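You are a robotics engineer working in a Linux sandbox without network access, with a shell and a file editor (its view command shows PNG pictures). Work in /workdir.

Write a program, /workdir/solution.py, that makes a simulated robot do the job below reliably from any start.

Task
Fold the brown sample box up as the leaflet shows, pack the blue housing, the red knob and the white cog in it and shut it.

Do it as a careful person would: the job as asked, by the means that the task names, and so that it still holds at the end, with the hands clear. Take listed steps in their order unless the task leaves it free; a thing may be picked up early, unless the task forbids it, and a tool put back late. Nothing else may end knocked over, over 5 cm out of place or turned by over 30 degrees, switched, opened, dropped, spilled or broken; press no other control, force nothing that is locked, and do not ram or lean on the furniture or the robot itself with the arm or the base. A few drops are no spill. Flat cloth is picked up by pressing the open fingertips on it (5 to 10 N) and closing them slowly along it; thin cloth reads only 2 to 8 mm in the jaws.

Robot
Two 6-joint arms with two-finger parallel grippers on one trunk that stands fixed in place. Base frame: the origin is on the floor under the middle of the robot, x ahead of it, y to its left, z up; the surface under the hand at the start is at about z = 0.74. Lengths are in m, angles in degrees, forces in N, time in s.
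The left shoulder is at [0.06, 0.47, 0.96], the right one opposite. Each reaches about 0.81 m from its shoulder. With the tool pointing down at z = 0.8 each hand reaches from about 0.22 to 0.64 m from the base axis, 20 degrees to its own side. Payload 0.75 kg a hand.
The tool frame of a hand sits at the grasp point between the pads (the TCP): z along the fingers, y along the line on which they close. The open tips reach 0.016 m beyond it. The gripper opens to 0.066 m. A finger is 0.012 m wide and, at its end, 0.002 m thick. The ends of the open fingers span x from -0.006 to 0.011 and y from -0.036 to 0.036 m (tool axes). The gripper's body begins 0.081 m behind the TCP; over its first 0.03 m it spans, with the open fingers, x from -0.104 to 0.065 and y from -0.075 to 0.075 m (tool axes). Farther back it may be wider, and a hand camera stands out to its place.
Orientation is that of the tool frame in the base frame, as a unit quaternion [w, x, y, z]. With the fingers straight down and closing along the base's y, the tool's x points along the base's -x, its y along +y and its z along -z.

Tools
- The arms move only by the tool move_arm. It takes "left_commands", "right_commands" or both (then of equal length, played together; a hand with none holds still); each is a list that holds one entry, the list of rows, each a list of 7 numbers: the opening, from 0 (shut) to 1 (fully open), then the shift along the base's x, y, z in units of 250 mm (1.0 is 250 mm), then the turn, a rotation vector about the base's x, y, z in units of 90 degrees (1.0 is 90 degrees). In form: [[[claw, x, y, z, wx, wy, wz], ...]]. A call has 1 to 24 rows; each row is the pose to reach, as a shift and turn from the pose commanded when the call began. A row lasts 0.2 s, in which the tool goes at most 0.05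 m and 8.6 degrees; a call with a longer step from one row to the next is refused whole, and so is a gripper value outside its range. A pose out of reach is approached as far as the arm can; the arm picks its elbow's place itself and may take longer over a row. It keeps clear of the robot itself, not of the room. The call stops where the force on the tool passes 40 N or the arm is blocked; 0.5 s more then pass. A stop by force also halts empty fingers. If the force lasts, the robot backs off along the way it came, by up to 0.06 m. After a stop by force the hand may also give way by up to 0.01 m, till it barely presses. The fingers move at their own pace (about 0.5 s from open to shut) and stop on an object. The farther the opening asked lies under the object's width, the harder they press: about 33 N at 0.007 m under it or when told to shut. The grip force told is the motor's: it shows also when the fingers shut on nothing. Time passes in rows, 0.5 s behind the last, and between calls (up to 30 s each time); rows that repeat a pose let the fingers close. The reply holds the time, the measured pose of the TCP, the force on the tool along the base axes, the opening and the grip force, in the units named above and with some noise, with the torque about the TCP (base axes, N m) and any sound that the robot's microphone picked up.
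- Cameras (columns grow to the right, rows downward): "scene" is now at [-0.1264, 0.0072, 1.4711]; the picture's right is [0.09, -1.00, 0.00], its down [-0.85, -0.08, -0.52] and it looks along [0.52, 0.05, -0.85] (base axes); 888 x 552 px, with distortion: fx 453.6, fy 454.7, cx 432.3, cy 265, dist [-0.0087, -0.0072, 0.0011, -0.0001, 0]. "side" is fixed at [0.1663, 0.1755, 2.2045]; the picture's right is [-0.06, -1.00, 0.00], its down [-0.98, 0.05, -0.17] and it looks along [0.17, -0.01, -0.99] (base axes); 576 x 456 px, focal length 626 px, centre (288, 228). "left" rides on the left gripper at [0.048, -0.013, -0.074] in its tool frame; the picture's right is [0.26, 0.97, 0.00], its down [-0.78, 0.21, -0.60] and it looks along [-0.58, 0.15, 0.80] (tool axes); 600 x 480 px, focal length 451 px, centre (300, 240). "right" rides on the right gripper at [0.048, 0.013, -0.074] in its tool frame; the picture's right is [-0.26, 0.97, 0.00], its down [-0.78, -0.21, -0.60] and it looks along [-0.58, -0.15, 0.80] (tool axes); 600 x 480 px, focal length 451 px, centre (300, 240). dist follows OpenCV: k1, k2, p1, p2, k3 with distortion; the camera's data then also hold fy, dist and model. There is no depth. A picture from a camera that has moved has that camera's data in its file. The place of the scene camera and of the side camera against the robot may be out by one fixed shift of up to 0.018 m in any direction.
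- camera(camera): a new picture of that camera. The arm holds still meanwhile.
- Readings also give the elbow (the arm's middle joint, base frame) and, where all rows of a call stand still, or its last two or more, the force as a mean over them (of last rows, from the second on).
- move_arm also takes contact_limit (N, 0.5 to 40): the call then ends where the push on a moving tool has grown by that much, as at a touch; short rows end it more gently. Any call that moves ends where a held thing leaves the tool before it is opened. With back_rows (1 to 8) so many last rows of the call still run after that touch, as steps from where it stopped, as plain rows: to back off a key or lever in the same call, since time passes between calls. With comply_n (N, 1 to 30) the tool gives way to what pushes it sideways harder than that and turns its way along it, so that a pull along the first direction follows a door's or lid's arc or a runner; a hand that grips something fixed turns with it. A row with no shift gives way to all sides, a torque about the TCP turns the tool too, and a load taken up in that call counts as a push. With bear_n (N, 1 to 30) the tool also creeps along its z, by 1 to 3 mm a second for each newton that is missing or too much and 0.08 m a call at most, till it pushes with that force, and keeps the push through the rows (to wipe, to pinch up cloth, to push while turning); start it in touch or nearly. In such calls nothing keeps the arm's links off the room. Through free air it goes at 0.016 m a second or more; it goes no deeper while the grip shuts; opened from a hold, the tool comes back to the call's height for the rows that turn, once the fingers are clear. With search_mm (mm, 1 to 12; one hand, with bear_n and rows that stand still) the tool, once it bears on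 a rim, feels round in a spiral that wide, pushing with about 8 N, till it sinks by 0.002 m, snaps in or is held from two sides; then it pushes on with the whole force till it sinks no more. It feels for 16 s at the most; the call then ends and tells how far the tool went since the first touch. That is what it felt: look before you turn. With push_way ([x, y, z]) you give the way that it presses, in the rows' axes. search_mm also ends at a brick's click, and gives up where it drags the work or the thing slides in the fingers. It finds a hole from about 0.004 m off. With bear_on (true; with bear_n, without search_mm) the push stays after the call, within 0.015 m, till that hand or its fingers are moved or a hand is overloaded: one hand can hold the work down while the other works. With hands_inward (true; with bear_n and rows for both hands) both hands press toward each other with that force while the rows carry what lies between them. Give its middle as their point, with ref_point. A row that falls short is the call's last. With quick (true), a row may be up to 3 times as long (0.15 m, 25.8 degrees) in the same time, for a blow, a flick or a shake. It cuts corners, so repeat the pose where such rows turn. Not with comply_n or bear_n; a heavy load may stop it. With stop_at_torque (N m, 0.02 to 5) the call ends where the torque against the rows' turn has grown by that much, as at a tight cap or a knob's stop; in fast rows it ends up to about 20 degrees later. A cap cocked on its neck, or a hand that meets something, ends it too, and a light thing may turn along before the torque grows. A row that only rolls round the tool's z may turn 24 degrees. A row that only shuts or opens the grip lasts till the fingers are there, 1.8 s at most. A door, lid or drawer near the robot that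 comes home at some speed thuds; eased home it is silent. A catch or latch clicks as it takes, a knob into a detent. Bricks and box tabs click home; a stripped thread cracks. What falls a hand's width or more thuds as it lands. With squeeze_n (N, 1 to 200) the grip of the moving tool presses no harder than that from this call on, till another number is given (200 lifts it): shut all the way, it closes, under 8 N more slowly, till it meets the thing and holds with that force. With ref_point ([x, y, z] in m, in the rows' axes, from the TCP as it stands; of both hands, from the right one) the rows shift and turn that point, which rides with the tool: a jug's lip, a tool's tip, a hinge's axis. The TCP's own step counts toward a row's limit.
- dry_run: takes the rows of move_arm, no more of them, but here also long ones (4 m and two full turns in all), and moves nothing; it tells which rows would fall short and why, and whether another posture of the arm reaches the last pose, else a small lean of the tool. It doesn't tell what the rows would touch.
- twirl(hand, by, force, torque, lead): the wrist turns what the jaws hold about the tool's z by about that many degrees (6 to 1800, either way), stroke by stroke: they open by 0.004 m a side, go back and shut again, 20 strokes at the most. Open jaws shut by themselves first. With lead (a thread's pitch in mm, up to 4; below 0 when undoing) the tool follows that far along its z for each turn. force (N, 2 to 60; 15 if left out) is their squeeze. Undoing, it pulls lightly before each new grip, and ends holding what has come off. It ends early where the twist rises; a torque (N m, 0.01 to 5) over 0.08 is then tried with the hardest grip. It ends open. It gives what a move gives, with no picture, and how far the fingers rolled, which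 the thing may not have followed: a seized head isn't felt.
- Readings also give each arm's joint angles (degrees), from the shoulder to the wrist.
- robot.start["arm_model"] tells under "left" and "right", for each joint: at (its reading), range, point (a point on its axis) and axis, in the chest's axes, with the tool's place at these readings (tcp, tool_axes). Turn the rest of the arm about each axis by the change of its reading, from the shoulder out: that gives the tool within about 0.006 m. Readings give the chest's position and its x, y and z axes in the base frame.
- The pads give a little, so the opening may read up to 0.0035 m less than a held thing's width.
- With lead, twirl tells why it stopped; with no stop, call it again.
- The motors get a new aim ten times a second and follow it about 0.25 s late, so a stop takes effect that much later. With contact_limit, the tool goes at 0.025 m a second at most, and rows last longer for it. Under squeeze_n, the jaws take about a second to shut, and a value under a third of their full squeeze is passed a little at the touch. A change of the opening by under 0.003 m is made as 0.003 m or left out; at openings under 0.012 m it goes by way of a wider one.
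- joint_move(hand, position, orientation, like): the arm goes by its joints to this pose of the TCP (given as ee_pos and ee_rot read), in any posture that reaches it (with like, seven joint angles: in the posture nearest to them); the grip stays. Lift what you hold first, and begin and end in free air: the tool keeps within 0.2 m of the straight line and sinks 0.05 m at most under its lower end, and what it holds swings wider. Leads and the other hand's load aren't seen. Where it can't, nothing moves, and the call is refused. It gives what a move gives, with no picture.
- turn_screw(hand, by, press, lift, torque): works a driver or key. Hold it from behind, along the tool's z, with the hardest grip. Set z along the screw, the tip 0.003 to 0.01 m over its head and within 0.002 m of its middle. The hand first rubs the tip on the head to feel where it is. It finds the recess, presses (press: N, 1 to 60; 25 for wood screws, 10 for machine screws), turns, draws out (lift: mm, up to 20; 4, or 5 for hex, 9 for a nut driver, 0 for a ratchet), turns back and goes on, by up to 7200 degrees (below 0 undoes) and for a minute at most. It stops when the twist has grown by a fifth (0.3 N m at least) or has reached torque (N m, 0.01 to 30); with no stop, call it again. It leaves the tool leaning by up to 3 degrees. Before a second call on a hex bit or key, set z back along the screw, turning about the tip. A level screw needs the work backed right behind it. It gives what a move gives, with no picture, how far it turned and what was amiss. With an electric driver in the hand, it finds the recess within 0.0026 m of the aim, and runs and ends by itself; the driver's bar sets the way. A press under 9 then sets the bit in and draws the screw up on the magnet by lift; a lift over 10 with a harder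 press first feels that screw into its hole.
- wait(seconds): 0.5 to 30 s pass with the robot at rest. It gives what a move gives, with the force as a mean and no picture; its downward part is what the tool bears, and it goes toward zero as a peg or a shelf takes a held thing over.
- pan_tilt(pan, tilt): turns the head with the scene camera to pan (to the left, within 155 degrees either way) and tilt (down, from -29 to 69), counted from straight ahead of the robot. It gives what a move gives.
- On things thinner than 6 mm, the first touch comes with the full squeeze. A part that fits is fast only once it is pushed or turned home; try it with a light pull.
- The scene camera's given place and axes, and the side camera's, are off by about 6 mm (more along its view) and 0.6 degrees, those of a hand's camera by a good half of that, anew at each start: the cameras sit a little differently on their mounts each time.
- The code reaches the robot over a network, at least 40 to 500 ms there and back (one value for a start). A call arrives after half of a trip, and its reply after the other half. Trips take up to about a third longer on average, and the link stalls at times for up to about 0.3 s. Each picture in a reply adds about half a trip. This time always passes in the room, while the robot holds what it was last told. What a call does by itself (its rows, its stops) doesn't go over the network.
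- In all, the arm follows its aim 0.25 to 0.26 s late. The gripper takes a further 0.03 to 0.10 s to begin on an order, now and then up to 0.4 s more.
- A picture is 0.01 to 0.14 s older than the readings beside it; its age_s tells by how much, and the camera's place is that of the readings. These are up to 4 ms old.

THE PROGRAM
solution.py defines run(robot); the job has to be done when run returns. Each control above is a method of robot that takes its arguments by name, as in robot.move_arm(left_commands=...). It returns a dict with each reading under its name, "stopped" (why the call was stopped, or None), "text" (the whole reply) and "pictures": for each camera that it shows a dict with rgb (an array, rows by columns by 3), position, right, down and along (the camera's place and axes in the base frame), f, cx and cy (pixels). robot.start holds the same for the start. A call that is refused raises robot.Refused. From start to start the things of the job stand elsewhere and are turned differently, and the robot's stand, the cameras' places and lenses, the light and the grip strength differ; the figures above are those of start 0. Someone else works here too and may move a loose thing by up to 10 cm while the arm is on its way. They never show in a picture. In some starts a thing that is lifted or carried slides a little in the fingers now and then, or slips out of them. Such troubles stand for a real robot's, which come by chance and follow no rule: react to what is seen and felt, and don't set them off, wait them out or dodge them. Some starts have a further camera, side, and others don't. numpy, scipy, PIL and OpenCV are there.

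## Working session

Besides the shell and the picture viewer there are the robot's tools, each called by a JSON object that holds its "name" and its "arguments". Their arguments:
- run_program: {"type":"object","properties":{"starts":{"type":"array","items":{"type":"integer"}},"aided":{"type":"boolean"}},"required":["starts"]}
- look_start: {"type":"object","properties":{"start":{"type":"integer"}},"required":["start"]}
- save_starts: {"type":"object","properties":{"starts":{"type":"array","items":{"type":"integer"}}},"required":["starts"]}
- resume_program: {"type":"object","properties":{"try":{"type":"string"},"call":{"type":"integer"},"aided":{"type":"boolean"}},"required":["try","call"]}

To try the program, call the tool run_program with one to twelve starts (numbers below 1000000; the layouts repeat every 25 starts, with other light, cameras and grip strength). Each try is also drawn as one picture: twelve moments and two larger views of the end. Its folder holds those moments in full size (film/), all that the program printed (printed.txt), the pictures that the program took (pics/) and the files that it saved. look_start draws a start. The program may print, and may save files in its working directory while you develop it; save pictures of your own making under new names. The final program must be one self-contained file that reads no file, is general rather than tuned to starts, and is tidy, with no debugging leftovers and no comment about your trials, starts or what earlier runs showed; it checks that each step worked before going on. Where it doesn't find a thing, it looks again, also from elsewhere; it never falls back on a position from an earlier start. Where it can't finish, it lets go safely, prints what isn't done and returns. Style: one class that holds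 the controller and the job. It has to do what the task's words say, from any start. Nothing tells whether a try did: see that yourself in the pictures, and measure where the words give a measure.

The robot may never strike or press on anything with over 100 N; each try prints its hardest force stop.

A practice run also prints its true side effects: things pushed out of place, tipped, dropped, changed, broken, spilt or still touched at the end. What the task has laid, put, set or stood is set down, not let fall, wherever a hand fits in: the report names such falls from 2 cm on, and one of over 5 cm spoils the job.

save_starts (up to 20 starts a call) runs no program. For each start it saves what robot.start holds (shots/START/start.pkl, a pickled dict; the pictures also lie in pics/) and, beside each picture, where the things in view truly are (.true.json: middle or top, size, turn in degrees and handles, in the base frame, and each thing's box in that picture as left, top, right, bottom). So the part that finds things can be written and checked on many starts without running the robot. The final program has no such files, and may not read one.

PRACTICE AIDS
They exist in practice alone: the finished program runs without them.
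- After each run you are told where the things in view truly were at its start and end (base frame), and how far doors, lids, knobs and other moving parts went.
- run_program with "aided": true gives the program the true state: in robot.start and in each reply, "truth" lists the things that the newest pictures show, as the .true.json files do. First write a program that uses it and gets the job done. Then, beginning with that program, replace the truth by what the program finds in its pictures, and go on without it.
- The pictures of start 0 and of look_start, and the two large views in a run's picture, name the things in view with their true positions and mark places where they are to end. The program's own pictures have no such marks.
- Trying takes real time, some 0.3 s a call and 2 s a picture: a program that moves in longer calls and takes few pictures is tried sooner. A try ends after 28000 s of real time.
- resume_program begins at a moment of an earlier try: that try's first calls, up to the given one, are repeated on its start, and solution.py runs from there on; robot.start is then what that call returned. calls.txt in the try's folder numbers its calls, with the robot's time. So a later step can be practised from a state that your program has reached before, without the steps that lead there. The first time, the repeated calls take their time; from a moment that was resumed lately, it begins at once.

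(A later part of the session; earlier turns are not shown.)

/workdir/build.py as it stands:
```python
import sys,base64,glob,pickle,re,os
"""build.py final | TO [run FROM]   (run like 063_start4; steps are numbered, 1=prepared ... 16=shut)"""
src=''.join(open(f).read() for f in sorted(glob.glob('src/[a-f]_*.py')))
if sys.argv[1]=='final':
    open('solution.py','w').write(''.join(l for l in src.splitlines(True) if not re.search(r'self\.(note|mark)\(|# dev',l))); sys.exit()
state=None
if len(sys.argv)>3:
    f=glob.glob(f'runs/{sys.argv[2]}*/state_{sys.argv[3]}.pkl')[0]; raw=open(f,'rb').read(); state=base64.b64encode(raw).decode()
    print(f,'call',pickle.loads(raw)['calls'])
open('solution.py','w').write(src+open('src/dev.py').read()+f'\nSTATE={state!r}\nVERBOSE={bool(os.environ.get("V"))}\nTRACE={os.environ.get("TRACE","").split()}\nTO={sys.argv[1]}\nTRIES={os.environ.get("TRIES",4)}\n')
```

```bash
cd /workdir && cat runs/072_start12/notes.txt | cut -c1-150 | grep -v "^   item\|pressed\|at edge" | grep -n "==\|look\|TROUBLE\|STOP\|floor\|gripped\|keys\|inspect\|PRINT\|free" | cut -c1-150 | tail -52; V=1 python3 build.py 15 071_start10 13
```

```text
2:[372] look r:e1,0,1 F-5,-11,3 w39 @372,0,3 err -0,-6,-1.5 lbe-6 w0.01
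6:[385] look l:e3,1,-0 F-10,7,3 w0 @402,-132,1 err -2,-5,-0.3 lbe-4 rbe-4 w0.00
7:[394] look l:e1,-0,-1 F7,-5,16 w0 r:e0,-2,-1 F2,5,-5 w66 @402,-132,1 err -1,-4,-0.4 lbe-4 rbe-4 w0.00
11:[413] look l:e-2,0,-1 F-0,-1,2 w0 @402,-132,1 err -2,-6,-0.4 rbe-5 w0.01
12:[422] look l:e-1,1,-2 F7,-5,10 w0 r:e-1,1,-1 F8,14,-5 w66 @402,-132,1 err -3,-7,-0.6 rbe-5 w0.00
15:    inspect left alon=0.12 cost=0.0832
16:[442] look l:e1,-1,-3 F-6,7,2 w66 @402,-132,1 err -2,-6,-0.4 rbe-5 w0.00
17:[442] look l:e1,-1,-3 F-6,7,2 w66 @402,-132,1 err -2,-6,-0.4 rbe-5 w0.00
19:== 9 [445] fold the left lid wing
21:[450] look r:e1,2,1 F-8,-12,3 w0 @402,-132,1 err -2,-5,-0.3 rbe-5 w0.01
22:[459] look l:e1,0,1 F2,-2,3 w66 r:e-1,-1,-1 F6,8,17 w0 @402,-132,1 err -2,-4,-0.1 rbe-5 w0.01
26:[478] look r:e1,0,-0 F-5,-8,4 w0 @402,-132,1 err -3,-5,-0.3 rbe-5 w0.00
27:[487] look l:e3,-0,5 F15,-7,-5 w66 r:e1,-1,-1 F3,6,18 w0 @402,-132,1 err -2,-3,-0.0 rbe-5 w0.00
30:== 10 [503] fold the right lid wing
32:[507] look r:e2,-0,1 F-8,-11,2 w0 @402,-132,1 err -3,-5,-0.3 rbe-5 w0.00
33:[515] look l:e-1,1,0 F10,-7,-6 w66 r:e-2,-2,-1 F5,6,17 w0 @402,-132,1 err -3,-4,-0.2 rbe-5 w0.01
37:[534] look r:e-0,0,3 F1,2,-7 w0 @401,-132,1 err -3,-5,-0.7 rbe-5 w0.00
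38:[542] look l:e1,-1,0 F-8,6,1 w66 r:e-2,-0,-1 F-1,-5,19 w0 @401,-132,1 err -3,-6,-0.5 rbe-5 w0.01
41:== 11 [555] fold the lid flap
43:[558] look r:e-0,-1,0 F6,9,-5 w40 @401,-132,1 err -4,-5,-0.8 rbe-4 w0.01
48:[571] look r:e1,-0,0 F6,11,-5 w40 @381,-25,0 err -2,-7,-0.5  w0.01
50:[578] look l:e-3,-0,-2 F2,1,5 w30 r:e1,0,-0 F-3,-5,2 w9 @381,-27,1 err -2,-4,-1.0  w0.01
56:[596] look r:e0,-1,-1 F3,9,-6 w40 @381,-27,1 err -2,-6,-0.7  w0.01
61:== 12 [615] raise the back wall
63:[625] floor 0 l:e-1,-0,0 F-10,2,18 w65 @381,-26,1 
64:[627] gripped l:e0,-0,1 F5,-0,-0 w44 @381,-26,1 
67:== 13 [639] pack the housing
69:[648] floor -2 r:e-3,1,-2 F-8,-4,8 w66 @381,-26,1 
70:[650] gripped r:e-2,2,-1 F1,1,1 w32 @381,-26,1 
73:== 14 [661] pack the knob
75:[671] floor -2 r:e-2,-1,-2 F-2,-1,10 w66 @383,-30,0 
76:[673] gripped r:e-0,-1,-0 F-5,-1,2 w39 @383,-30,0 
79:== 15 [685] pack the cog
82:[689] look r:e-2,1,0 F9,6,-8 w49 @381,-31,-1 err -1,-5,-0.2 lbe-5 w0.00
87:[707] look l:e0,-2,-1 F-6,7,3 w0 r:e2,0,2 F-0,1,-7 w52 lid=66 fl=46 @381,-31,0 err -1,-5,-1.2 lbe-5 w0.00
88:[711] look l:e0,-2,-1 F-5,8,4 w0 r:e2,1,1 F-8,-6,-0 w52 @381,-31,0 err -1,-6,-0.9 lbe-5 w0.03
89:[720] look l:e-1,2,-1 F0,-1,4 w0 r:e0,-1,1 F1,-0,3 w52 fl=54 lbe=90 rbe=90 @381,-31,0 err -1,-6,-0.9 fl-8 lbe-8 rbe-6 w0.00
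100:[744] free l:e1,-0,1 F-4,2,5 w0 r:e-1,-2,2 F1,2,-6 w66 @381,-32,-1 
102:== 16 [749] shut the lid
103:PRINT The box is folded, packed and shut.
runs/071_start10/state_13.pkl call 660
```

{"name": "resume_program", "arguments": {"try": "071_start10", "call": 660, "aided": true}}

```text
start 10: the program ran to its end; ended at 1368 s after 46 calls; force stops 0; side effects: none; picture: runs/073_start10/film.png
truly, at the start (base frame, m): brown sample box middle [0.411, -0.118, 0.741], turned 8.0 degrees; blue housing middle [0.333, 0.333, 0.75], turned 149.0 degrees; brown sample box inside top [0.411, -0.116, 0.743], turned 8.0 degrees; red knob middle [0.674, -0.167, 0.75], turned -162.0 degrees; white cog middle [0.307, -0.315, 0.75], turned -13.0 degrees; brown sample box lid middle [0.38, 0.091, 0.741], turned to 0.0 degrees (shut 90.0, open 0.0); brown sample box left lid wing middle [0.273, 0.078, 0.741], turned to 0.0 degrees (shut 90.0, open 0.0); brown sample box back wall middle [0.395, -0.011, 0.741], turned to -0.0 degrees (shut 90.0, open 0.0); brown sample box left back ear middle [0.278, -0.029, 0.741], turned to 0.0 degrees (shut 90.0, open 0.0); brown sample box lid flap middle [0.365, 0.188, 0.741], turned to 0.0 degrees (shut 90.0, open 0.0); brown sample box right lid wing middle [0.486, 0.11, 0.741], turned to 0.0 degrees (shut 90.0, open 0.0); brown sample box left front ear middle [0.31, -0.242, 0.741], turned to -0.0 degrees (shut 90.0, open 0.0); brown sample box front wall middle [0.427, -0.225, 0.741], turned to -0.0 degrees (shut 90.0, open 0.0); brown sample box wall top middle [0.431, -0.255, 0.741], turned to -0.0 degrees (shut 90.0, open 0.0); brown sample box right back ear middle [0.512, 0.006, 0.741], turned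 to 0.0 degrees (shut 90.0, open 0.0); brown sample box left side middle [0.294, -0.135, 0.741], turned to 0.0 degrees (shut 90.0, open 0.0)
truly, at the end (base frame, m): brown sample box middle [0.372, -0.042, 0.741], turned -3.0 degrees; blue housing middle [0.375, -0.002, 0.753], turned 123.0 degrees; brown sample box inside top [0.372, -0.041, 0.743], turned -3.0 degrees; red knob middle [0.414, -0.066, 0.753], turned -101.0 degrees; white cog middle [0.328, -0.071, 0.753], turned 11.0 degrees; brown sample box lid flap middle [0.383, 0.188, 0.904], turned to 50.1 degrees (shut 90.0, open 0.0); spacer tube middle [0.325, -0.757, 0.828], turned -90.0 degrees; brown sample box left lid wing middle [0.296, 0.127, 0.846], turned to 97.5 degrees (shut 90.0, open 0.0); brown sample box lid middle [0.38, 0.134, 0.829], turned to 3.6 degrees (shut 90.0, open 0.0); brown sample box wall top middle [0.369, -0.121, 0.795], turned to 88.5 degrees (shut 90.0, open 0.0); brown sample box right lid wing middle [0.462, 0.119, 0.846], turned to 102.3 degrees (shut 90.0, open 0.0); trimmed frame middle [0.517, -0.726, 0.815], turned 179.0 degrees; brown sample box left front ear middle [0.306, -0.118, 0.768], turned to 89.6 degrees (shut 90.0, open 0.0); brown sample box front wall middle [0.369, -0.124, 0.768], turned to 89.5 degrees (shut 90.0, open 0.0); spacer tube middle [0.325, -0.817, 0.828], turned -90.0 degrees; brown sample box inner wall middle [0.369, -0.117, 0.769], turned to 90.7 degrees (shut 90.0, open 0.0)
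truly, parts that move: brown sample box lid turns from 90 (shut) to 0 (open) degrees: 0 at the start, -0.1 to 15.7 on the way, 3.6 at the end; brown sample box left lid wing turns from 90 (shut) to 0 (open) degrees: 0 at the start, 0 to 163.9 on the way, 97.5 at the end; brown sample box back wall turns from 90 (shut) to 0 (open) degrees: -0 at the start, -0.7 to 90.5 on the way, 40.5 at the end; brown sample box left back ear turns from 90 (shut) to 0 (open) degrees: 0 at the start, -73.9 to 146.7 on the way, 86.4 at the end; brown sample box lid flap turns from 90 (shut) to 0 (open) degrees: 0 at the start, 0 to 93.3 on the way, 50.1 at the end; brown sample box right lid wing turns from 90 (shut) to 0 (open) degrees: 0 at the start, 0 to 172 on the way, 102.3 at the end; brown sample box left front ear turns from 90 (shut) to 0 (open) degrees: -0 at the start, -74 to 146.5 on the way, 89.6 at the end; brown sample box front wall turns from 90 (shut) to 0 (open) degrees: -0 at the start, -0 to 90.5 on the way, 89.5 at the end
```

```bash
cd /workdir && cp -r src src_v8 && TRIES=8 python3 build.py 99 && cat dev/ns.py
```

```text
"""nt.py RUN [a b]: trouble lines with context, or a call range"""
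import sys,glob,re
L=open(glob.glob(f'/workdir/runs/{sys.argv[1]}/notes.txt')[0]).read().split('\n')
def short(l):
    l=re.sub(r'the (left|right) hand was stopped: (stopped in )?',r'\1 ',l); l=re.sub(r' \((left|right) hand\): the force on the tool p?',' F',l); l=re.sub(r"\('(\w+)', \d+\),? ?",r'\1 ',l)
    return l[:190].rstrip()
if len(sys.argv)>2:
    c=0
    for l in L:
        m=re.match(r'\[(\d+)\]',l); c=int(m[1]) if m else c
        if int(sys.argv[2])<=c<=int(sys.argv[3]) and not l.startswith('   STOP'): print(short(l))
else:
    L=[l for l in L if not l.startswith('   STOP') and 'namespace' not in l]
    for i,l in enumerate(L):
        if 'TROUBLE' in l or (i+1<len(L) and 'TROUBLE' in L[i+1]) or 'cost=' in l or 'SOUND' in l or re.search(r'err.* [a-z]+[+-]\d\d',l): print(short(l))
```

{"name": "run_program", "arguments": {"starts": [26,27,29,31,35,37,25,28,33,36], "aided": true}}

```text
start 26: the program ran to its end; ended at 1569 s after 795 calls; force stops 0; side effects: none; picture: runs/074_start26/film.png
truly, at the start (base frame, m): brown sample box middle [0.462, -0.085, 0.741], turned -2.0 degrees; blue housing middle [0.407, 0.352, 0.75], turned -175.0 degrees; brown sample box inside top [0.462, -0.084, 0.743], turned -2.0 degrees; red knob middle [0.304, -0.275, 0.75], turned 104.0 degrees; white cog middle [0.641, -0.3, 0.75], turned 158.0 degrees; brown sample box left lid wing middle [0.363, 0.134, 0.741], turned to 0.0 degrees (shut 90.0, open 0.0); brown sample box left back ear middle [0.348, 0.027, 0.741], turned to 0.0 degrees (shut 90.0, open 0.0); brown sample box lid middle [0.471, 0.126, 0.741], turned to 0.0 degrees (shut 90.0, open 0.0); brown sample box back wall middle [0.466, 0.023, 0.741], turned to -0.0 degrees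 (shut 90.0, open 0.0); brown sample box left front ear middle [0.34, -0.188, 0.741], turned to -0.0 degrees (shut 90.0, open 0.0); brown sample box left side middle [0.344, -0.08, 0.741], turned to 0.0 degrees (shut 90.0, open 0.0); brown sample box lid flap middle [0.475, 0.224, 0.741], turned to 0.0 degrees (shut 90.0, open 0.0); brown sample box front wall middle [0.458, -0.193, 0.741], turned to -0.0 degrees (shut 90.0, open 0.0); brown sample box wall top middle [0.456, -0.223, 0.741], turned to -0.0 degrees (shut 90.0, open 0.0); brown sample box inner wall middle [0.455, -0.253, 0.741], turned to -0.0 degrees (shut 90.0, open 0.0); brown sample box right lid wing middle [0.578, 0.125, 0.741], turned to 0.0 degrees (shut 90.0, open 0.0)
truly, at the end (base frame, m): brown sample box middle [0.374, -0.031, 0.741], turned -1.0 degrees; blue housing middle [0.379, 0.0, 0.753], turned 124.0 degrees; brown sample box inside top [0.374, -0.029, 0.743], turned -1.0 degrees; red knob middle [0.417, -0.058, 0.753], turned 134.0 degrees; white cog middle [0.335, -0.057, 0.753], turned -123.0 degrees; spacer tube middle [0.325, -0.757, 0.828], turned -90.0 degrees; trimmed frame middle [0.517, -0.726, 0.815], turned 179.0 degrees; brown sample box wall top middle [0.373, -0.109, 0.795], turned to 78.9 degrees (shut 90.0, open 0.0); spacer tube middle [0.325, -0.817, 0.828], turned -90.0 degrees; brown sample box left front ear middle [0.31, -0.108, 0.768], turned to 89.6 degrees (shut 90.0, open 0.0); brown sample box front wall middle [0.373, -0.113, 0.768], turned to 89.6 degrees (shut 90.0, open 0.0); peg board middle [0.325, -0.787, 0.76], turned -90.0 degrees; brown sample box inner wall middle [0.373, -0.106, 0.77], turned to 100.1 degrees (shut 90.0, open 0.0); brown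 sample box lid flap middle [0.373, -0.101, 0.77], turned to 86.7 degrees (shut 90.0, open 0.0); brown sample box right front ear middle [0.435, -0.111, 0.768], turned to 89.6 degrees (shut 90.0, open 0.0); trimmed frame middle [0.501, -0.794, 0.815], turned -1.0 degrees
truly, parts that move: brown sample box left lid wing turns from 90 (shut) to 0 (open) degrees: 0 at the start, 0 to 171.8 on the way, 101.6 at the end; brown sample box left back ear turns from 90 (shut) to 0 (open) degrees: 0 at the start, -71.3 to 145.8 on the way, 89.5 at the end; brown sample box lid turns from 90 (shut) to 0 (open) degrees: 0 at the start, -1.1 to 93.2 on the way, 93.2 at the end; brown sample box back wall turns from 90 (shut) to 0 (open) degrees: -0 at the start, -0.5 to 90.5 on the way, 87.7 at the end; brown sample box left front ear turns from 90 (shut) to 0 (open) degrees: -0 at the start, -71.4 to 145.1 on the way, 89.6 at the end; brown sample box left side turns from 90 (shut) to 0 (open) degrees: 0 at the start, 0 to 158.7 on the way, 89.7 at the end; brown sample box lid flap turns from 90 (shut) to 0 (open) degrees: 0 at the start, 0 to 108.9 on the way, 86.7 at the end; brown sample box front wall turns from 90 (shut) to 0 (open) degrees: -0 at the start, -0 to 90.5 on the way, 89.6 at the end

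start 27: the program ran to its end; ended at 1984 s after 963 calls; force stops 0; side effects: none; picture: runs/074_start27/film.png
truly, at the start (base frame, m): brown sample box middle [0.385, 0.042, 0.741], turned 155.0 degrees; blue housing middle [0.336, 0.352, 0.75], turned -116.0 degrees; brown sample box inside top [0.385, 0.041, 0.743], turned 155.0 degrees; red knob middle [0.58, -0.291, 0.75], turned 176.0 degrees; white cog middle [0.477, -0.19, 0.75], turned 164.0 degrees; brown sample box lid middle [0.297, -0.15, 0.741], turned to -0.0 degrees (shut 90.0, open 0.0); brown sample box back wall middle [0.34, -0.056, 0.741], turned to -0.0 degrees (shut 90.0, open 0.0); brown sample box right front ear middle [0.323, 0.189, 0.741], turned to -0.0 degrees (shut 90.0, open 0.0); brown sample box left lid wing middle [0.393, -0.198, 0.741], turned to 0.0 degrees (shut 90.0, open 0.0); brown sample box right side middle [0.278, 0.092, 0.741], turned to -0.0 degrees (shut 90.0, open 0.0); brown sample box left back ear middle [0.448, -0.105, 0.741], turned to 0.0 degrees (shut 90.0, open 0.0); brown sample box right lid wing middle [0.198, -0.108, 0.741], turned to 0.0 degrees (shut 90.0, open 0.0); brown sample box front wall middle [0.431, 0.141, 0.741], turned to -0.0 degrees (shut 90.0, open 0.0); brown sample box lid flap middle [0.256, -0.239, 0.741], turned to 0.0 degrees (shut 90.0, open 0.0); brown sample box wall top middle [0.443, 0.168, 0.741], turned to -0.0 degrees (shut 90.0, open 0.0); brown sample box right back ear middle [0.233, -0.006, 0.741], turned to 0.0 degrees (shut 90.0, open 0.0)
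truly, at the end (base frame, m): brown sample box middle [0.372, 0.044, 0.741], turned 179.0 degrees; blue housing middle [0.373, 0.013, 0.753], turned 123.0 degrees; red knob middle [0.337, 0.067, 0.753], turned -122.0 degrees; white cog middle [0.423, 0.073, 0.753], turned 125.0 degrees; spacer tube middle [0.325, -0.757, 0.828], turned -90.0 degrees; brown sample box wall top middle [0.373, 0.123, 0.795], turned to 79.2 degrees (shut 90.0, open 0.0); trimmed frame middle [0.517, -0.726, 0.815], turned 179.0 degrees; brown sample box front wall middle [0.373, 0.126, 0.768], turned to 89.6 degrees (shut 90.0, open 0.0); spacer tube middle [0.325, -0.817, 0.828], turned -90.0 degrees; brown sample box inner wall middle [0.373, 0.119, 0.77], turned to 99.9 degrees (shut 90.0, open 0.0); brown sample box lid flap middle [0.373, 0.115, 0.766], turned to 85.1 degrees (shut 90.0, open 0.0); peg board middle [0.325, -0.787, 0.76], turned -90.0 degrees; brown sample box left front ear middle [0.435, 0.122, 0.768], turned to 89.6 degrees (shut 90.0, open 0.0); trimmed frame middle [0.501, -0.794, 0.815], turned -1.0 degrees
truly, parts that move: brown sample box lid turns from 90 (shut) to 0 (open) degrees: -0 at the start, -0.6 to 94.7 on the way, 94.7 at the end; brown sample box back wall turns from 90 (shut) to 0 (open) degrees: -0 at the start, -0.9 to 90.5 on the way, 87.8 at the end; brown sample box right front ear turns from 90 (shut) to 0 (open) degrees: -0 at the start, -76.7 to 146.7 on the way, 89.6 at the end; brown sample box left lid wing turns from 90 (shut) to 0 (open) degrees: 0 at the start, 0 to 171.6 on the way, 94.5 at the end; brown sample box right side turns from 90 (shut) to 0 (open) degrees: -0 at the start, -0 to 160.4 on the way, 89.7 at the end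; brown sample box left back ear turns from 90 (shut) to 0 (open) degrees: 0 at the start, -73.3 to 148.9 on the way, 89.5 at the end; brown sample box right lid wing turns from 90 (shut) to 0 (open) degrees: 0 at the start, 0 to 163.2 on the way, 96.4 at the end; brown sample box front wall turns from 90 (shut) to 0 (open) degrees: -0 at the start, -0 to 90.5 on the way, 89.6 at the end

start 29: the program ran to its end; ended at 1430 s after 754 calls; force stops 0; side effects: none; picture: runs/074_start29/film.png
truly, at the start (base frame, m): brown sample box middle [0.435, -0.02, 0.741], turned -2.0 degrees; blue housing middle [0.62, 0.39, 0.75], turned 100.0 degrees; brown sample box inside top [0.435, -0.018, 0.743], turned -2.0 degrees; red knob middle [0.516, -0.269, 0.75], turned -91.0 degrees; white cog middle [0.295, -0.218, 0.75], turned -129.0 degrees; brown sample box inner wall middle [0.429, -0.188, 0.741], turned to -0.0 degrees (shut 90.0, open 0.0); brown sample box wall top middle [0.43, -0.158, 0.741], turned to -0.0 degrees (shut 90.0, open 0.0); brown sample box front wall middle [0.431, -0.128, 0.741], turned to -0.0 degrees (shut 90.0, open 0.0); brown sample box left front ear middle [0.313, -0.124, 0.741], turned to -0.0 degrees (shut 90.0, open 0.0); brown sample box left back ear middle [0.32, 0.091, 0.741], turned to 0.0 degrees (shut 90.0, open 0.0); brown sample box left lid wing middle [0.335, 0.198, 0.741], turned to 0.0 degrees (shut 90.0, open 0.0); brown sample box back wall middle [0.438, 0.088, 0.741], turned to -0.0 degrees (shut 90.0, open 0.0); brown sample box lid middle [0.442, 0.191, 0.741], turned to 0.0 degrees (shut 90.0, open 0.0); brown sample box left side middle [0.317, -0.016, 0.741], turned to 0.0 degrees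 (shut 90.0, open 0.0); brown sample box right front ear middle [0.549, -0.132, 0.741], turned to -0.0 degrees (shut 90.0, open 0.0); brown sample box lid flap middle [0.445, 0.289, 0.741], turned to 0.0 degrees (shut 90.0, open 0.0)
truly, at the end (base frame, m): brown sample box middle [0.378, -0.039, 0.741], turned -2.0 degrees; blue housing middle [0.378, 0.001, 0.753], turned 122.0 degrees; brown sample box inside top [0.378, -0.038, 0.743], turned -2.0 degrees; red knob middle [0.416, -0.069, 0.753], turned -77.0 degrees; white cog middle [0.335, -0.063, 0.753], turned -120.0 degrees; spacer tube middle [0.325, -0.757, 0.828], turned -90.0 degrees; trimmed frame middle [0.517, -0.726, 0.815], turned 179.0 degrees; brown sample box wall top middle [0.375, -0.118, 0.795], turned to 78.6 degrees (shut 90.0, open 0.0); spacer tube middle [0.325, -0.817, 0.828], turned -90.0 degrees; brown sample box left front ear middle [0.313, -0.116, 0.768], turned to 89.6 degrees (shut 90.0, open 0.0); brown sample box front wall middle [0.375, -0.121, 0.768], turned to 89.6 degrees (shut 90.0, open 0.0); brown sample box inner wall middle [0.375, -0.114, 0.77], turned to 100.5 degrees (shut 90.0, open 0.0); brown sample box lid flap middle [0.375, -0.11, 0.773], turned to 87.5 degrees (shut 90.0, open 0.0); peg board middle [0.325, -0.787, 0.76], turned -90.0 degrees; brown sample box right front ear middle [0.437, -0.12, 0.768], turned to 89.6 degrees (shut 90.0, open 0.0); trimmed frame middle [0.501, -0.794, 0.815], turned -1.0 degrees
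truly, parts that move: brown sample box inner wall turns from 90 (shut) to 0 (open) degrees: -0 at the start, -0 to 119.1 on the way, 100.5 at the end; brown sample box wall top turns from 90 (shut) to 0 (open) degrees: -0 at the start, -0 to 98.1 on the way, 78.6 at the end; brown sample box front wall turns from 90 (shut) to 0 (open) degrees: -0 at the start, -0.2 to 90.5 on the way, 89.6 at the end; brown sample box left front ear turns from 90 (shut) to 0 (open) degrees: -0 at the start, -69.4 to 146 on the way, 89.6 at the end; brown sample box left back ear turns from 90 (shut) to 0 (open) degrees: 0 at the start, -69.3 to 146.1 on the way, 89.5 at the end; brown sample box left lid wing turns from 90 (shut) to 0 (open) degrees: 0 at the start, 0 to 161 on the way, 95.7 at the end; brown sample box back wall turns from 90 (shut) to 0 (open) degrees: -0 at the start, -0.9 to 90.5 on the way, 87.7 at the end; brown sample box lid turns from 90 (shut) to 0 (open) degrees: 0 at the start, -0.7 to 92.2 on the way, 92.2 at the end

start 31: the program ran to its end; ended at 1972 s after 827 calls; force stops 1, the hardest at 40 N; side effects: none; picture: runs/074_start31/film.png
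truly, at the start (base frame, m): brown sample box middle [0.424, 0.186, 0.741], turned 116.0 degrees; blue housing middle [0.354, 0.486, 0.75], turned 93.0 degrees; brown sample box inside top [0.422, 0.185, 0.743], turned 116.0 degrees; red knob middle [0.554, -0.073, 0.75], turned -71.0 degrees; white cog middle [0.277, -0.308, 0.75], turned -139.0 degrees; brown sample box right side middle [0.372, 0.292, 0.741], turned to 0.0 degrees (shut 90.0, open 0.0); brown sample box left lid wing middle [0.277, -0.004, 0.741], turned to 0.0 degrees (shut 90.0, open 0.0); brown sample box left back ear middle [0.378, 0.033, 0.741], turned to 0.0 degrees (shut 90.0, open 0.0); brown sample box right front ear middle [0.469, 0.339, 0.741], turned to -0.0 degrees (shut 90.0, open 0.0); brown sample box right back ear middle [0.276, 0.245, 0.741], turned to 0.0 degrees (shut 90.0, open 0.0); brown sample box front wall middle [0.521, 0.233, 0.741], turned to -0.0 degrees (shut 90.0, open 0.0); brown sample box back wall middle [0.326, 0.139, 0.741], turned to -0.0 degrees (shut 90.0, open 0.0); brown sample box wall top middle [0.548, 0.246, 0.741], turned to -0.0 degrees (shut 90.0, open 0.0); brown sample box inner wall middle [0.575, 0.259, 0.741], turned to -0.0 degrees (shut 90.0, open 0.0); brown sample box left side middle [0.475, 0.08, 0.741], turned to -0.0 degrees (shut 90.0, open 0.0); brown sample box lid middle [0.234, 0.094, 0.741], turned to -0.0 degrees (shut 90.0, open 0.0)
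truly, at the end (base frame, m): brown sample box middle [0.384, 0.031, 0.741], turned -180.0 degrees; blue housing middle [0.381, 0.001, 0.753], turned -56.0 degrees; brown sample box inside top [0.384, 0.029, 0.743], turned -180.0 degrees; red knob middle [0.344, 0.059, 0.753], turned -22.0 degrees; white cog middle [0.43, 0.063, 0.753], turned 149.0 degrees; spacer tube middle [0.275, -0.707, 0.828], turned -90.0 degrees; trimmed frame middle [0.467, -0.676, 0.815], turned 179.0 degrees; spacer tube middle [0.275, -0.767, 0.828], turned -90.0 degrees; trimmed frame middle [0.451, -0.744, 0.815], turned -1.0 degrees; peg board middle [0.275, -0.737, 0.76], turned -90.0 degrees; brown sample box wall top middle [0.384, 0.11, 0.795], turned to 79.2 degrees (shut 90.0, open 0.0); brown sample box right front ear middle [0.321, 0.109, 0.768], turned to 89.6 degrees (shut 90.0, open 0.0); brown sample box front wall middle [0.384, 0.113, 0.768], turned to 89.6 degrees (shut 90.0, open 0.0); brown sample box inner wall middle [0.384, 0.106, 0.77], turned to 99.9 degrees (shut 90.0, open 0.0); brown sample box lid flap middle [0.384, 0.102, 0.768], turned to 88.7 degrees (shut 90.0, open 0.0); brown sample box left front ear middle [0.446, 0.11, 0.768], turned to 89.6 degrees (shut 90.0, open 0.0)
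truly, parts that move: brown sample box right side turns from 90 (shut) to 0 (open) degrees: 0 at the start, 0 to 158.3 on the way, 89.5 at the end; brown sample box left lid wing turns from 90 (shut) to 0 (open) degrees: 0 at the start, 0 to 172 on the way, 88 at the end; brown sample box left back ear turns from 90 (shut) to 0 (open) degrees: 0 at the start, -44.6 to 148 on the way, 89.6 at the end; brown sample box right front ear turns from 90 (shut) to 0 (open) degrees: -0 at the start, -70 to 146.3 on the way, 89.6 at the end; brown sample box right back ear turns from 90 (shut) to 0 (open) degrees: 0 at the start, -69.9 to 147.4 on the way, 89.6 at the end; brown sample box front wall turns from 90 (shut) to 0 (open) degrees: -0 at the start, -0 to 90.5 on the way, 89.6 at the end; brown sample box back wall turns from 90 (shut) to 0 (open) degrees: -0 at the start, -0.7 to 90.8 on the way, 90 at the end; brown sample box wall top turns from 90 (shut) to 0 (open) degrees: -0 at the start, -0 to 98.1 on the way, 79.2 at the end

start 35: the program ran to its end; ended at 1508 s after 747 calls; force stops 0; side effects: none; picture: runs/074_start35/film.png
truly, at the start (base frame, m): brown sample box middle [0.411, -0.118, 0.741], turned 8.0 degrees; blue housing middle [0.333, 0.333, 0.75], turned 149.0 degrees; brown sample box inside top [0.411, -0.116, 0.743], turned 8.0 degrees; red knob middle [0.674, -0.167, 0.75], turned -162.0 degrees; white cog middle [0.307, -0.315, 0.75], turned -13.0 degrees; brown sample box lid middle [0.38, 0.091, 0.741], turned to 0.0 degrees (shut 90.0, open 0.0); brown sample box left front ear middle [0.31, -0.242, 0.741], turned to -0.0 degrees (shut 90.0, open 0.0); brown sample box left lid wing middle [0.273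, 0.078, 0.741], turned to 0.0 degrees (shut 90.0, open 0.0); brown sample box front wall middle [0.427, -0.225, 0.741], turned to -0.0 degrees (shut 90.0, open 0.0); brown sample box wall top middle [0.431, -0.255, 0.741], turned to -0.0 degrees (shut 90.0, open 0.0); brown sample box lid flap middle [0.365, 0.188, 0.741], turned to 0.0 degrees (shut 90.0, open 0.0); brown sample box left side middle [0.294, -0.135, 0.741], turned to 0.0 degrees (shut 90.0, open 0.0); brown sample box back wall middle [0.395, -0.011, 0.741], turned to -0.0 degrees (shut 90.0, open 0.0); brown sample box inner wall middle [0.436, -0.284, 0.741], turned to -0.0 degrees (shut 90.0, open 0.0); brown sample box left back ear middle [0.278, -0.029, 0.741], turned to 0.0 degrees (shut 90.0, open 0.0); brown sample box right lid wing middle [0.486, 0.11, 0.741], turned to 0.0 degrees (shut 90.0, open 0.0)
truly, at the end (base frame, m): brown sample box middle [0.379, -0.05, 0.741], turned -3.0 degrees; blue housing middle [0.38, -0.016, 0.753], turned 124.0 degrees; brown sample box inside top [0.379, -0.048, 0.743], turned -3.0 degrees; red knob middle [0.419, -0.072, 0.753], turned -103.0 degrees; white cog middle [0.333, -0.076, 0.753], turned 9.0 degrees; spacer tube middle [0.325, -0.757, 0.828], turned -90.0 degrees; brown sample box wall top middle [0.374, -0.128, 0.795], turned to 81.3 degrees (shut 90.0, open 0.0); brown sample box left front ear middle [0.312, -0.124, 0.768], turned to 89.6 degrees (shut 90.0, open 0.0); trimmed frame middle [0.517, -0.726, 0.815], turned 179.0 degrees; brown sample box front wall middle [0.374, -0.131, 0.768], turned to 89.5 degrees (shut 90.0, open 0.0); brown sample box inner wall middle [0.374, -0.124, 0.769], turned to 97.9 degrees (shut 90.0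, open 0.0); spacer tube middle [0.325, -0.817, 0.828], turned -90.0 degrees; brown sample box lid flap middle [0.375, -0.121, 0.771], turned to 88.9 degrees (shut 90.0, open 0.0); brown sample box right front ear middle [0.436, -0.132, 0.768], turned to 89.6 degrees (shut 90.0, open 0.0); peg board middle [0.325, -0.787, 0.76], turned -90.0 degrees; trimmed frame middle [0.501, -0.794, 0.815], turned -1.0 degrees
truly, parts that move: brown sample box lid turns from 90 (shut) to 0 (open) degrees: 0 at the start, 0 to 91.2 on the way, 91.2 at the end; brown sample box left front ear turns from 90 (shut) to 0 (open) degrees: -0 at the start, -73.3 to 146.1 on the way, 89.6 at the end; brown sample box left lid wing turns from 90 (shut) to 0 (open) degrees: 0 at the start, 0 to 161.6 on the way, 95.9 at the end; brown sample box front wall turns from 90 (shut) to 0 (open) degrees: -0 at the start, -0 to 90.5 on the way, 89.5 at the end; brown sample box wall top turns from 90 (shut) to 0 (open) degrees: -0 at the start, -0 to 98.1 on the way, 81.3 at the end; brown sample box lid flap turns from 90 (shut) to 0 (open) degrees: 0 at the start, 0 to 110.3 on the way, 88.9 at the end; brown sample box left side turns from 90 (shut) to 0 (open) degrees: 0 at the start, 0 to 159.3 on the way, 89.3 at the end; brown sample box back wall turns from 90 (shut) to 0 (open) degrees: -0 at the start, -0.4 to 90.5 on the way, 89.3 at the end

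start 37: the program ran to its end; ended at 1422 s after 741 calls; force stops 0; side effects: none; picture: runs/074_start37/film.png
truly, at the start (base frame, m): brown sample box middle [0.396, 0.036, 0.741], turned -33.0 degrees; blue housing middle [0.377, 0.429, 0.75], turned 124.0 degrees; brown sample box inside top [0.397, 0.037, 0.743], turned -33.0 degrees; red knob middle [0.503, -0.283, 0.75], turned 7.0 degrees; white cog middle [0.398, -0.23, 0.75], turned -133.0 degrees; brown sample box inner wall middle [0.305, -0.105, 0.741], turned to -0.0 degrees (shut 90.0, open 0.0); brown sample box wall top middle [0.321, -0.08, 0.741], turned to -0.0 degrees (shut 90.0, open 0.0); brown sample box front wall middle [0.337, -0.055, 0.741], turned to -0.0 degrees (shut 90.0, open 0.0); brown sample box right front ear middle [0.437, -0.119, 0.741], turned to -0.0 degrees (shut 90.0, open 0.0); brown sample box left side middle [0.297, 0.1, 0.741], turned to -0.0 degrees (shut 90.0, open 0.0); brown sample box left back ear middle [0.356, 0.19, 0.741], turned to 0.0 degrees (shut 90.0, open 0.0); brown sample box back wall middle [0.455, 0.126, 0.741], turned to -0.0 degrees (shut 90.0, open 0.0); brown sample box left front ear middle [0.239, 0.01, 0.741], turned to -0.0 degrees (shut 90.0, open 0.0); brown sample box right side middle [0.495, -0.029, 0.741], turned to 0.0 degrees (shut 90.0, open 0.0); brown sample box left lid wing middle [0.423, 0.274, 0.741], turned to 0.0 degrees (shut 90.0, open 0.0); brown sample box lid middle [0.511, 0.213, 0.741], turned to 0.0 degrees (shut 90.0, open 0.0)
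truly, at the end (base frame, m): brown sample box middle [0.384, -0.031, 0.741], turned -1.0 degrees; blue housing middle [0.384, 0.005, 0.753], turned 124.0 degrees; brown sample box inside top [0.384, -0.03, 0.743], turned -1.0 degrees; red knob middle [0.423, -0.064, 0.753], turned 33.0 degrees; white cog middle [0.341, -0.06, 0.753], turned -112.0 degrees; spacer tube middle [0.325, -0.707, 0.828], turned -90.0 degrees; trimmed frame middle [0.517, -0.676, 0.815], turned 179.0 degrees; spacer tube middle [0.325, -0.767, 0.828], turned -90.0 degrees; peg board middle [0.325, -0.737, 0.76], turned -90.0 degrees; trimmed frame middle [0.501, -0.744, 0.815], turned -1.0 degrees; brown sample box wall top middle [0.383, -0.11, 0.795], turned to 78.4 degrees (shut 90.0, open 0.0); brown sample box left front ear middle [0.32, -0.109, 0.768], turned to 89.6 degrees (shut 90.0, open 0.0); brown sample box front wall middle [0.383, -0.113, 0.768], turned to 89.6 degrees (shut 90.0, open 0.0); brown sample box inner wall middle [0.383, -0.106, 0.77], turned to 100.7 degrees (shut 90.0, open 0.0); brown sample box lid flap middle [0.383, -0.102, 0.771], turned to 88.0 degrees (shut 90.0, open 0.0); brown sample box right front ear middle [0.445, -0.111, 0.768], turned to 89.6 degrees (shut 90.0, open 0.0)
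truly, parts that move: brown sample box inner wall turns from 90 (shut) to 0 (open) degrees: -0 at the start, -0 to 118 on the way, 100.7 at the end; brown sample box wall top turns from 90 (shut) to 0 (open) degrees: -0 at the start, -0 to 98.1 on the way, 78.4 at the end; brown sample box front wall turns from 90 (shut) to 0 (open) degrees: -0 at the start, -0.2 to 90.5 on the way, 89.6 at the end; brown sample box right front ear turns from 90 (shut) to 0 (open) degrees: -0 at the start, -54.5 to 146.8 on the way, 89.6 at the end; brown sample box left side turns from 90 (shut) to 0 (open) degrees: -0 at the start, -0 to 158.5 on the way, 89.3 at the end; brown sample box left back ear turns from 90 (shut) to 0 (open) degrees: 0 at the start, -70.6 to 145.7 on the way, 89.5 at the end; brown sample box back wall turns from 90 (shut) to 0 (open) degrees: -0 at the start, -0.5 to 90.5 on the way, 88.5 at the end; brown sample box left front ear turns from 90 (shut) to 0 (open) degrees: -0 at the start, -70.7 to 147 on the way, 89.6 at the end

start 25: the program ran to its end; ended at 1502 s after 778 calls; force stops 0; side effects: none; picture: runs/074_start25/film.png
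truly, at the start (base frame, m): brown sample box middle [0.43, 0.012, 0.741], turned 21.0 degrees; blue housing middle [0.398, 0.533, 0.75], turned 168.0 degrees; brown sample box inside top [0.429, 0.014, 0.743], turned 21.0 degrees; red knob middle [0.35, -0.314, 0.75], turned -63.0 degrees; white cog middle [0.512, -0.243, 0.75], turned -19.0 degrees; brown sample box left front ear middle [0.358, -0.131, 0.741], turned to -0.0 degrees (shut 90.0, open 0.0); brown sample box left side middle [0.319, -0.03, 0.741], turned to 0.0 degrees (shut 90.0, open 0.0); brown sample box left back ear middle [0.281, 0.07, 0.741], turned to 0.0 degrees (shut 90.0, open 0.0); brown sample box left lid wing middle [0.252, 0.174, 0.741], turned to 0.0 degrees (shut 90.0, open 0.0); brown sample box front wall middle [0.469, -0.089, 0.741], turned to -0.0 degrees (shut 90.0, open 0.0); brown sample box wall top middle [0.479, -0.117, 0.741], turned to -0.0 degrees (shut 90.0, open 0.0); brown sample box back wall middle [0.391, 0.113, 0.741], turned to -0.0 degrees (shut 90.0, open 0.0); brown sample box inner wall middle [0.49, -0.144, 0.741], turned to -0.0 degrees (shut 90.0, open 0.0); brown sample box lid middle [0.354, 0.209, 0.741], turned to 0.0 degrees (shut 90.0, open 0.0); brown sample box lid flap middle [0.318, 0.301, 0.741], turned to 0.0 degrees (shut 90.0, open 0.0); brown sample box right back ear middle [0.501, 0.155, 0.741], turned to 0.0 degrees (shut 90.0, open 0.0)
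truly, at the end (base frame, m): brown sample box middle [0.38, -0.039, 0.741], turned -1.0 degrees; blue housing middle [0.376, -0.004, 0.753], turned 124.0 degrees; brown sample box inside top [0.38, -0.037, 0.743], turned -1.0 degrees; red knob middle [0.421, -0.07, 0.753], turned -45.0 degrees; spacer tube middle [0.275, -0.707, 0.828], turned -90.0 degrees; trimmed frame middle [0.467, -0.676, 0.815], turned 179.0 degrees; spacer tube middle [0.275, -0.767, 0.828], turned -90.0 degrees; trimmed frame middle [0.451, -0.744, 0.815], turned -1.0 degrees; peg board middle [0.275, -0.737, 0.76], turned -90.0 degrees; brown sample box wall top middle [0.378, -0.117, 0.795], turned to 78.6 degrees (shut 90.0, open 0.0); brown sample box left front ear middle [0.316, -0.116, 0.768], turned to 89.6 degrees (shut 90.0, open 0.0); brown sample box front wall middle [0.378, -0.121, 0.768], turned to 89.6 degrees (shut 90.0, open 0.0); brown sample box inner wall middle [0.378, -0.113, 0.77], turned to 100.5 degrees (shut 90.0, open 0.0); brown sample box lid flap middle [0.378, -0.109, 0.774], turned to 88.0 degrees (shut 90.0, open 0.0); brown sample box right front ear middle [0.441, -0.118, 0.768], turned to 89.6 degrees (shut 90.0, open 0.0); trimmed frame middle [0.469, -0.812, 0.815], turned -179.0 degrees
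truly, parts that move: brown sample box left front ear turns from 90 (shut) to 0 (open) degrees: -0 at the start, -70.7 to 145.1 on the way, 89.6 at the end; brown sample box left side turns from 90 (shut) to 0 (open) degrees: 0 at the start, 0 to 158.5 on the way, 89.2 at the end; brown sample box left back ear turns from 90 (shut) to 0 (open) degrees: 0 at the start, -70.7 to 147.4 on the way, 89.5 at the end; brown sample box left lid wing turns from 90 (shut) to 0 (open) degrees: 0 at the start, 0 to 169.6 on the way, 100.4 at the end; brown sample box front wall turns from 90 (shut) to 0 (open) degrees: -0 at the start, -0.8 to 90.6 on the way, 89.6 at the end; brown sample box wall top turns from 90 (shut) to 0 (open) degrees: -0 at the start, -0 to 98.1 on the way, 78.6 at the end; brown sample box back wall turns from 90 (shut) to 0 (open) degrees: -0 at the start, -0.4 to 90.5 on the way, 87.6 at the end; brown sample box inner wall turns from 90 (shut) to 0 (open) degrees: -0 at the start, -0 to 114.8 on the way, 100.5 at the end

start 28: the program ran to its end; ended at 601 s after 198 calls; force stops 8, the hardest at 63 N; side effects: none; picture: runs/074_start28/film.png
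truly, at the start (base frame, m): brown sample box middle [0.305, -0.075, 0.741], turned -33.0 degrees; blue housing middle [0.459, 0.439, 0.75], turned -24.0 degrees; brown sample box inside top [0.306, -0.073, 0.743], turned -33.0 degrees; red knob middle [0.349, -0.315, 0.75], turned 30.0 degrees; white cog middle [0.429, -0.303, 0.75], turned 20.0 degrees; brown sample box right front ear middle [0.347, -0.229, 0.741], turned to -0.0 degrees (shut 90.0, open 0.0); brown sample box right side middle [0.405, -0.138, 0.741], turned to 0.0 degrees (shut 90.0, open 0.0); brown sample box back wall middle [0.364, 0.016, 0.741], turned to -0.0 degrees (shut 90.0, open 0.0); brown sample box left back ear middle [0.264, 0.079, 0.741], turned to 0.0 degrees (shut 90.0, open 0.0); brown sample box lid middle [0.419, 0.103, 0.741], turned to 0.0 degrees (shut 90.0, open 0.0); brown sample box left lid wing middle [0.33, 0.164, 0.741], turned to 0.0 degrees (shut 90.0, open 0.0); brown sample box left side middle [0.206, -0.011, 0.741], turned to 0.0 degrees (shut 90.0, open 0.0); brown sample box right back ear middle [0.463, -0.048, 0.741], turned to 0.0 degrees (shut 90.0, open 0.0); brown sample box front wall middle [0.247, -0.166, 0.741], turned to -0.0 degrees (shut 90.0, open 0.0); brown sample box right lid wing middle [0.511, 0.048, 0.741], turned to 0.0 degrees (shut 90.0, open 0.0); brown sample box wall top middle [0.231, -0.191, 0.741], turned to -0.0 degrees (shut 90.0, open 0.0)
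truly, at the end (base frame, m): brown sample box middle [0.368, -0.019, 0.742], turned -8.0 degrees; blue housing middle [0.459, 0.439, 0.75], turned -24.0 degrees; brown sample box inside top [0.368, -0.018, 0.743], turned -8.0 degrees; red knob middle [0.39, -0.413, 0.75], turned 11.0 degrees; white cog middle [0.429, -0.303, 0.75], turned 20.0 degrees; brown sample box lid flap middle [0.41, 0.287, 0.741], turned to 0.0 degrees (shut 90.0, open 0.0); trimmed frame middle [0.417, -0.726, 0.815], turned 179.0 degrees; brown sample box left lid wing middle [0.291, 0.208, 0.742], turned to 0.0 degrees (shut 90.0, open 0.0); spacer tube middle [0.225, -0.757, 0.828], turned -90.0 degrees; brown sample box inner wall middle [0.345, -0.185, 0.742], turned to -0.0 degrees (shut 90.0, open 0.0); brown sample box lid middle [0.397, 0.19, 0.742], turned to -0.0 degrees (shut 90.0, open 0.0); brown sample box wall top middle [0.349, -0.156, 0.742], turned to 0.0 degrees (shut 90.0, open 0.0); trimmed frame middle [0.401, -0.794, 0.815], turned -1.0 degrees; brown sample box front wall middle [0.353, -0.127, 0.742], turned to 0.0 degrees (shut 90.0, open 0.0); spacer tube middle [0.225, -0.817, 0.828], turned -90.0 degrees; brown sample box right front ear middle [0.47, -0.142, 0.747], turned to -0.0 degrees (shut 90.0, open 0.0)
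truly, parts that move: brown sample box right front ear turns from 90 (shut) to 0 (open) degrees: -0 at the start, -0 to 0.2 on the way, -0 at the end; brown sample box right side turns from 90 (shut) to 0 (open) degrees: 0 at the start, 0 to 33.1 on the way, 11.3 at the end; brown sample box back wall turns from 90 (shut) to 0 (open) degrees: -0 at the start, -0 to -0 on the way, 0 at the end; brown sample box left back ear turns from 90 (shut) to 0 (open) degrees: 0 at the start, 0 to 0 on the way, 0 at the end; brown sample box lid turns from 90 (shut) to 0 (open) degrees: 0 at the start, 0 to 0 on the way, -0 at the end; brown sample box left lid wing turns from 90 (shut) to 0 (open) degrees: 0 at the start, 0 to 0 on the way, 0 at the end; brown sample box left side turns from 90 (shut) to 0 (open) degrees: 0 at the start, 0 to 0 on the way, 0 at the end; brown sample box right back ear turns from 90 (shut) to 0 (open) degrees: 0 at the start, 0 to 0 on the way, 0 at the end

start 33: the program ran to its end; ended at 1493 s after 780 calls; force stops 0; side effects: none; picture: runs/074_start33/film.png
truly, at the start (base frame, m): brown sample box middle [0.338, -0.052, 0.741], turned 21.0 degrees; blue housing middle [0.426, 0.357, 0.75], turned -70.0 degrees; brown sample box inside top [0.337, -0.051, 0.743], turned 21.0 degrees; red knob middle [0.426, -0.307, 0.75], turned -67.0 degrees; white cog middle [0.389, -0.455, 0.75], turned 59.0 degrees; brown sample box inner wall middle [0.399, -0.209, 0.741], turned to -0.0 degrees (shut 90.0, open 0.0); brown sample box wall top middle [0.388, -0.181, 0.741], turned to -0.0 degrees (shut 90.0, open 0.0); brown sample box left front ear middle [0.267, -0.196, 0.741], turned to -0.0 degrees (shut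 90.0, open 0.0); brown sample box back wall middle [0.298, 0.048, 0.741], turned to -0.0 degrees (shut 90.0, open 0.0); brown sample box right back ear middle [0.409, 0.091, 0.741], turned to 0.0 degrees (shut 90.0, open 0.0); brown sample box front wall middle [0.377, -0.153, 0.741], turned to -0.0 degrees (shut 90.0, open 0.0); brown sample box right side middle [0.448, -0.01, 0.741], turned to -0.0 degrees (shut 90.0, open 0.0); brown sample box lid middle [0.261, 0.144, 0.741], turned to -0.0 degrees (shut 90.0, open 0.0); brown sample box left back ear middle [0.189, 0.005, 0.741], turned to 0.0 degrees (shut 90.0, open 0.0); brown sample box right lid wing middle [0.36, 0.187, 0.741], turned to 0.0 degrees (shut 90.0, open 0.0); brown sample box left side middle [0.228, -0.095, 0.741], turned to 0.0 degrees (shut 90.0, open 0.0)
truly, at the end (base frame, m): brown sample box middle [0.373, -0.042, 0.741], turned -2.0 degrees; blue housing middle [0.373, -0.006, 0.753], turned -60.0 degrees; brown sample box inside top [0.373, -0.041, 0.743], turned -2.0 degrees; red knob middle [0.408, -0.074, 0.753], turned -43.0 degrees; white cog middle [0.329, -0.072, 0.753], turned 113.0 degrees; spacer tube middle [0.275, -0.757, 0.828], turned -90.0 degrees; trimmed frame middle [0.467, -0.726, 0.815], turned 179.0 degrees; brown sample box wall top middle [0.371, -0.121, 0.795], turned to 78.8 degrees (shut 90.0, open 0.0); brown sample box left front ear middle [0.308, -0.119, 0.768], turned to 89.6 degrees (shut 90.0, open 0.0); brown sample box front wall middle [0.371, -0.124, 0.768], turned to 89.6 degrees (shut 90.0, open 0.0); brown sample box lid flap middle [0.371, -0.113, 0.777], turned to 88.8 degrees (shut 90.0, open 0.0); brown sample box inner wall middle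 [0.371, -0.117, 0.77], turned to 100.3 degrees (shut 90.0, open 0.0); spacer tube middle [0.275, -0.817, 0.828], turned -90.0 degrees; trimmed frame middle [0.451, -0.794, 0.815], turned -1.0 degrees; brown sample box right front ear middle [0.433, -0.123, 0.768], turned to 89.6 degrees (shut 90.0, open 0.0); peg board middle [0.275, -0.787, 0.76], turned -90.0 degrees
truly, parts that move: brown sample box inner wall turns from 90 (shut) to 0 (open) degrees: -0 at the start, -0 to 118.8 on the way, 100.3 at the end; brown sample box wall top turns from 90 (shut) to 0 (open) degrees: -0 at the start, -0 to 98.3 on the way, 78.8 at the end; brown sample box left front ear turns from 90 (shut) to 0 (open) degrees: -0 at the start, -73.2 to 146.4 on the way, 89.6 at the end; brown sample box back wall turns from 90 (shut) to 0 (open) degrees: -0 at the start, -1 to 90.5 on the way, 87.5 at the end; brown sample box right back ear turns from 90 (shut) to 0 (open) degrees: 0 at the start, -72.9 to 148.2 on the way, 89.5 at the end; brown sample box front wall turns from 90 (shut) to 0 (open) degrees: -0 at the start, -0 to 90.6 on the way, 89.6 at the end; brown sample box right side turns from 90 (shut) to 0 (open) degrees: -0 at the start, -0 to 160 on the way, 90.1 at the end; brown sample box lid turns from 90 (shut) to 0 (open) degrees: -0 at the start, -0.7 to 90.8 on the way, 90.7 at the end

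start 36: the program ran to its end; ended at 1551 s after 738 calls; force stops 0; side effects: none; picture: runs/074_start36/film.png
truly, at the start (base frame, m): brown sample box middle [0.296, -0.03, 0.741], turned 18.0 degrees; blue housing middle [0.375, 0.385, 0.75], turned -102.0 degrees; brown sample box inside top [0.295, -0.029, 0.743], turned 18.0 degrees; red knob middle [0.572, -0.184, 0.75], turned -133.0 degrees; white cog middle [0.318, -0.401, 0.75], turned -139.0 degrees; brown sample box inner wall middle [0.347, -0.19, 0.741], turned to -0.0 degrees (shut 90.0, open 0.0); brown sample box wall top middle [0.338, -0.162, 0.741], turned to -0.0 degrees (shut 90.0, open 0.0); brown sample box front wall middle [0.329, -0.133, 0.741], turned to -0.0 degrees (shut 90.0, open 0.0); brown sample box right back ear middle [0.376, 0.108, 0.741], turned to 0.0 degrees (shut 90.0, open 0.0); brown sample box back wall middle [0.263, 0.073, 0.741], turned to -0.0 degrees (shut 90.0, open 0.0); brown sample box right front ear middle [0.441, -0.097, 0.741], turned to -0.0 degrees (shut 90.0, open 0.0); brown sample box right lid wing middle [0.333, 0.207, 0.741], turned to 0.0 degrees (shut 90.0, open 0.0); brown sample box lid middle [0.232, 0.171, 0.741], turned to -0.0 degrees (shut 90.0, open 0.0); brown sample box left front ear middle [0.216, -0.168, 0.741], turned to -0.0 degrees (shut 90.0, open 0.0); brown sample box right side middle [0.408, 0.006, 0.741], turned to -0.0 degrees (shut 90.0, open 0.0); brown sample box lid flap middle [0.202, 0.265, 0.741], turned to 0.0 degrees (shut 90.0, open 0.0)
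truly, at the end (base frame, m): brown sample box middle [0.38, -0.044, 0.741], turned -1.0 degrees; blue housing middle [0.382, -0.013, 0.753], turned -55.0 degrees; brown sample box inside top [0.38, -0.043, 0.743], turned -1.0 degrees; red knob middle [0.42, -0.075, 0.753], turned -76.0 degrees; white cog middle [0.335, -0.076, 0.753], turned -99.0 degrees; trimmed frame middle [0.417, -0.726, 0.815], turned 179.0 degrees; spacer tube middle [0.225, -0.757, 0.828], turned -90.0 degrees; brown sample box wall top middle [0.378, -0.123, 0.795], turned to 78.6 degrees (shut 90.0, open 0.0); trimmed frame middle [0.401, -0.794, 0.815], turned -1.0 degrees; brown sample box left front ear middle [0.316, -0.121, 0.768], turned to 89.6 degrees (shut 90.0, open 0.0); brown sample box front wall middle [0.378, -0.126, 0.768], turned to 89.6 degrees (shut 90.0, open 0.0); brown sample box inner wall middle [0.379, -0.119, 0.77], turned to 100.5 degrees (shut 90.0, open 0.0); brown sample box lid flap middle [0.379, -0.115, 0.772], turned to 87.3 degrees (shut 90.0, open 0.0); spacer tube middle [0.225, -0.817, 0.828], turned -90.0 degrees; brown sample box right front ear middle [0.441, -0.124, 0.768], turned to 89.6 degrees (shut 90.0, open 0.0); peg board middle [0.225, -0.787, 0.76], turned -90.0 degrees
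truly, parts that move: brown sample box inner wall turns from 90 (shut) to 0 (open) degrees: -0 at the start, -0 to 113 on the way, 100.5 at the end; brown sample box wall top turns from 90 (shut) to 0 (open) degrees: -0 at the start, -0 to 97.2 on the way, 78.6 at the end; brown sample box front wall turns from 90 (shut) to 0 (open) degrees: -0 at the start, -0.1 to 90.5 on the way, 89.6 at the end; brown sample box right back ear turns from 90 (shut) to 0 (open) degrees: 0 at the start, -46.3 to 148.2 on the way, 89.5 at the end; brown sample box back wall turns from 90 (shut) to 0 (open) degrees: -0 at the start, -0 to 90.5 on the way, 87.7 at the end; brown sample box right front ear turns from 90 (shut) to 0 (open) degrees: -0 at the start, -42.2 to 148.4 on the way, 89.6 at the end; brown sample box right lid wing turns from 90 (shut) to 0 (open) degrees: 0 at the start, 0 to 172 on the way, 102.1 at the end; brown sample box lid turns from 90 (shut) to 0 (open) degrees: -0 at the start, -0.6 to 92.5 on the way, 92.5 at the end
```

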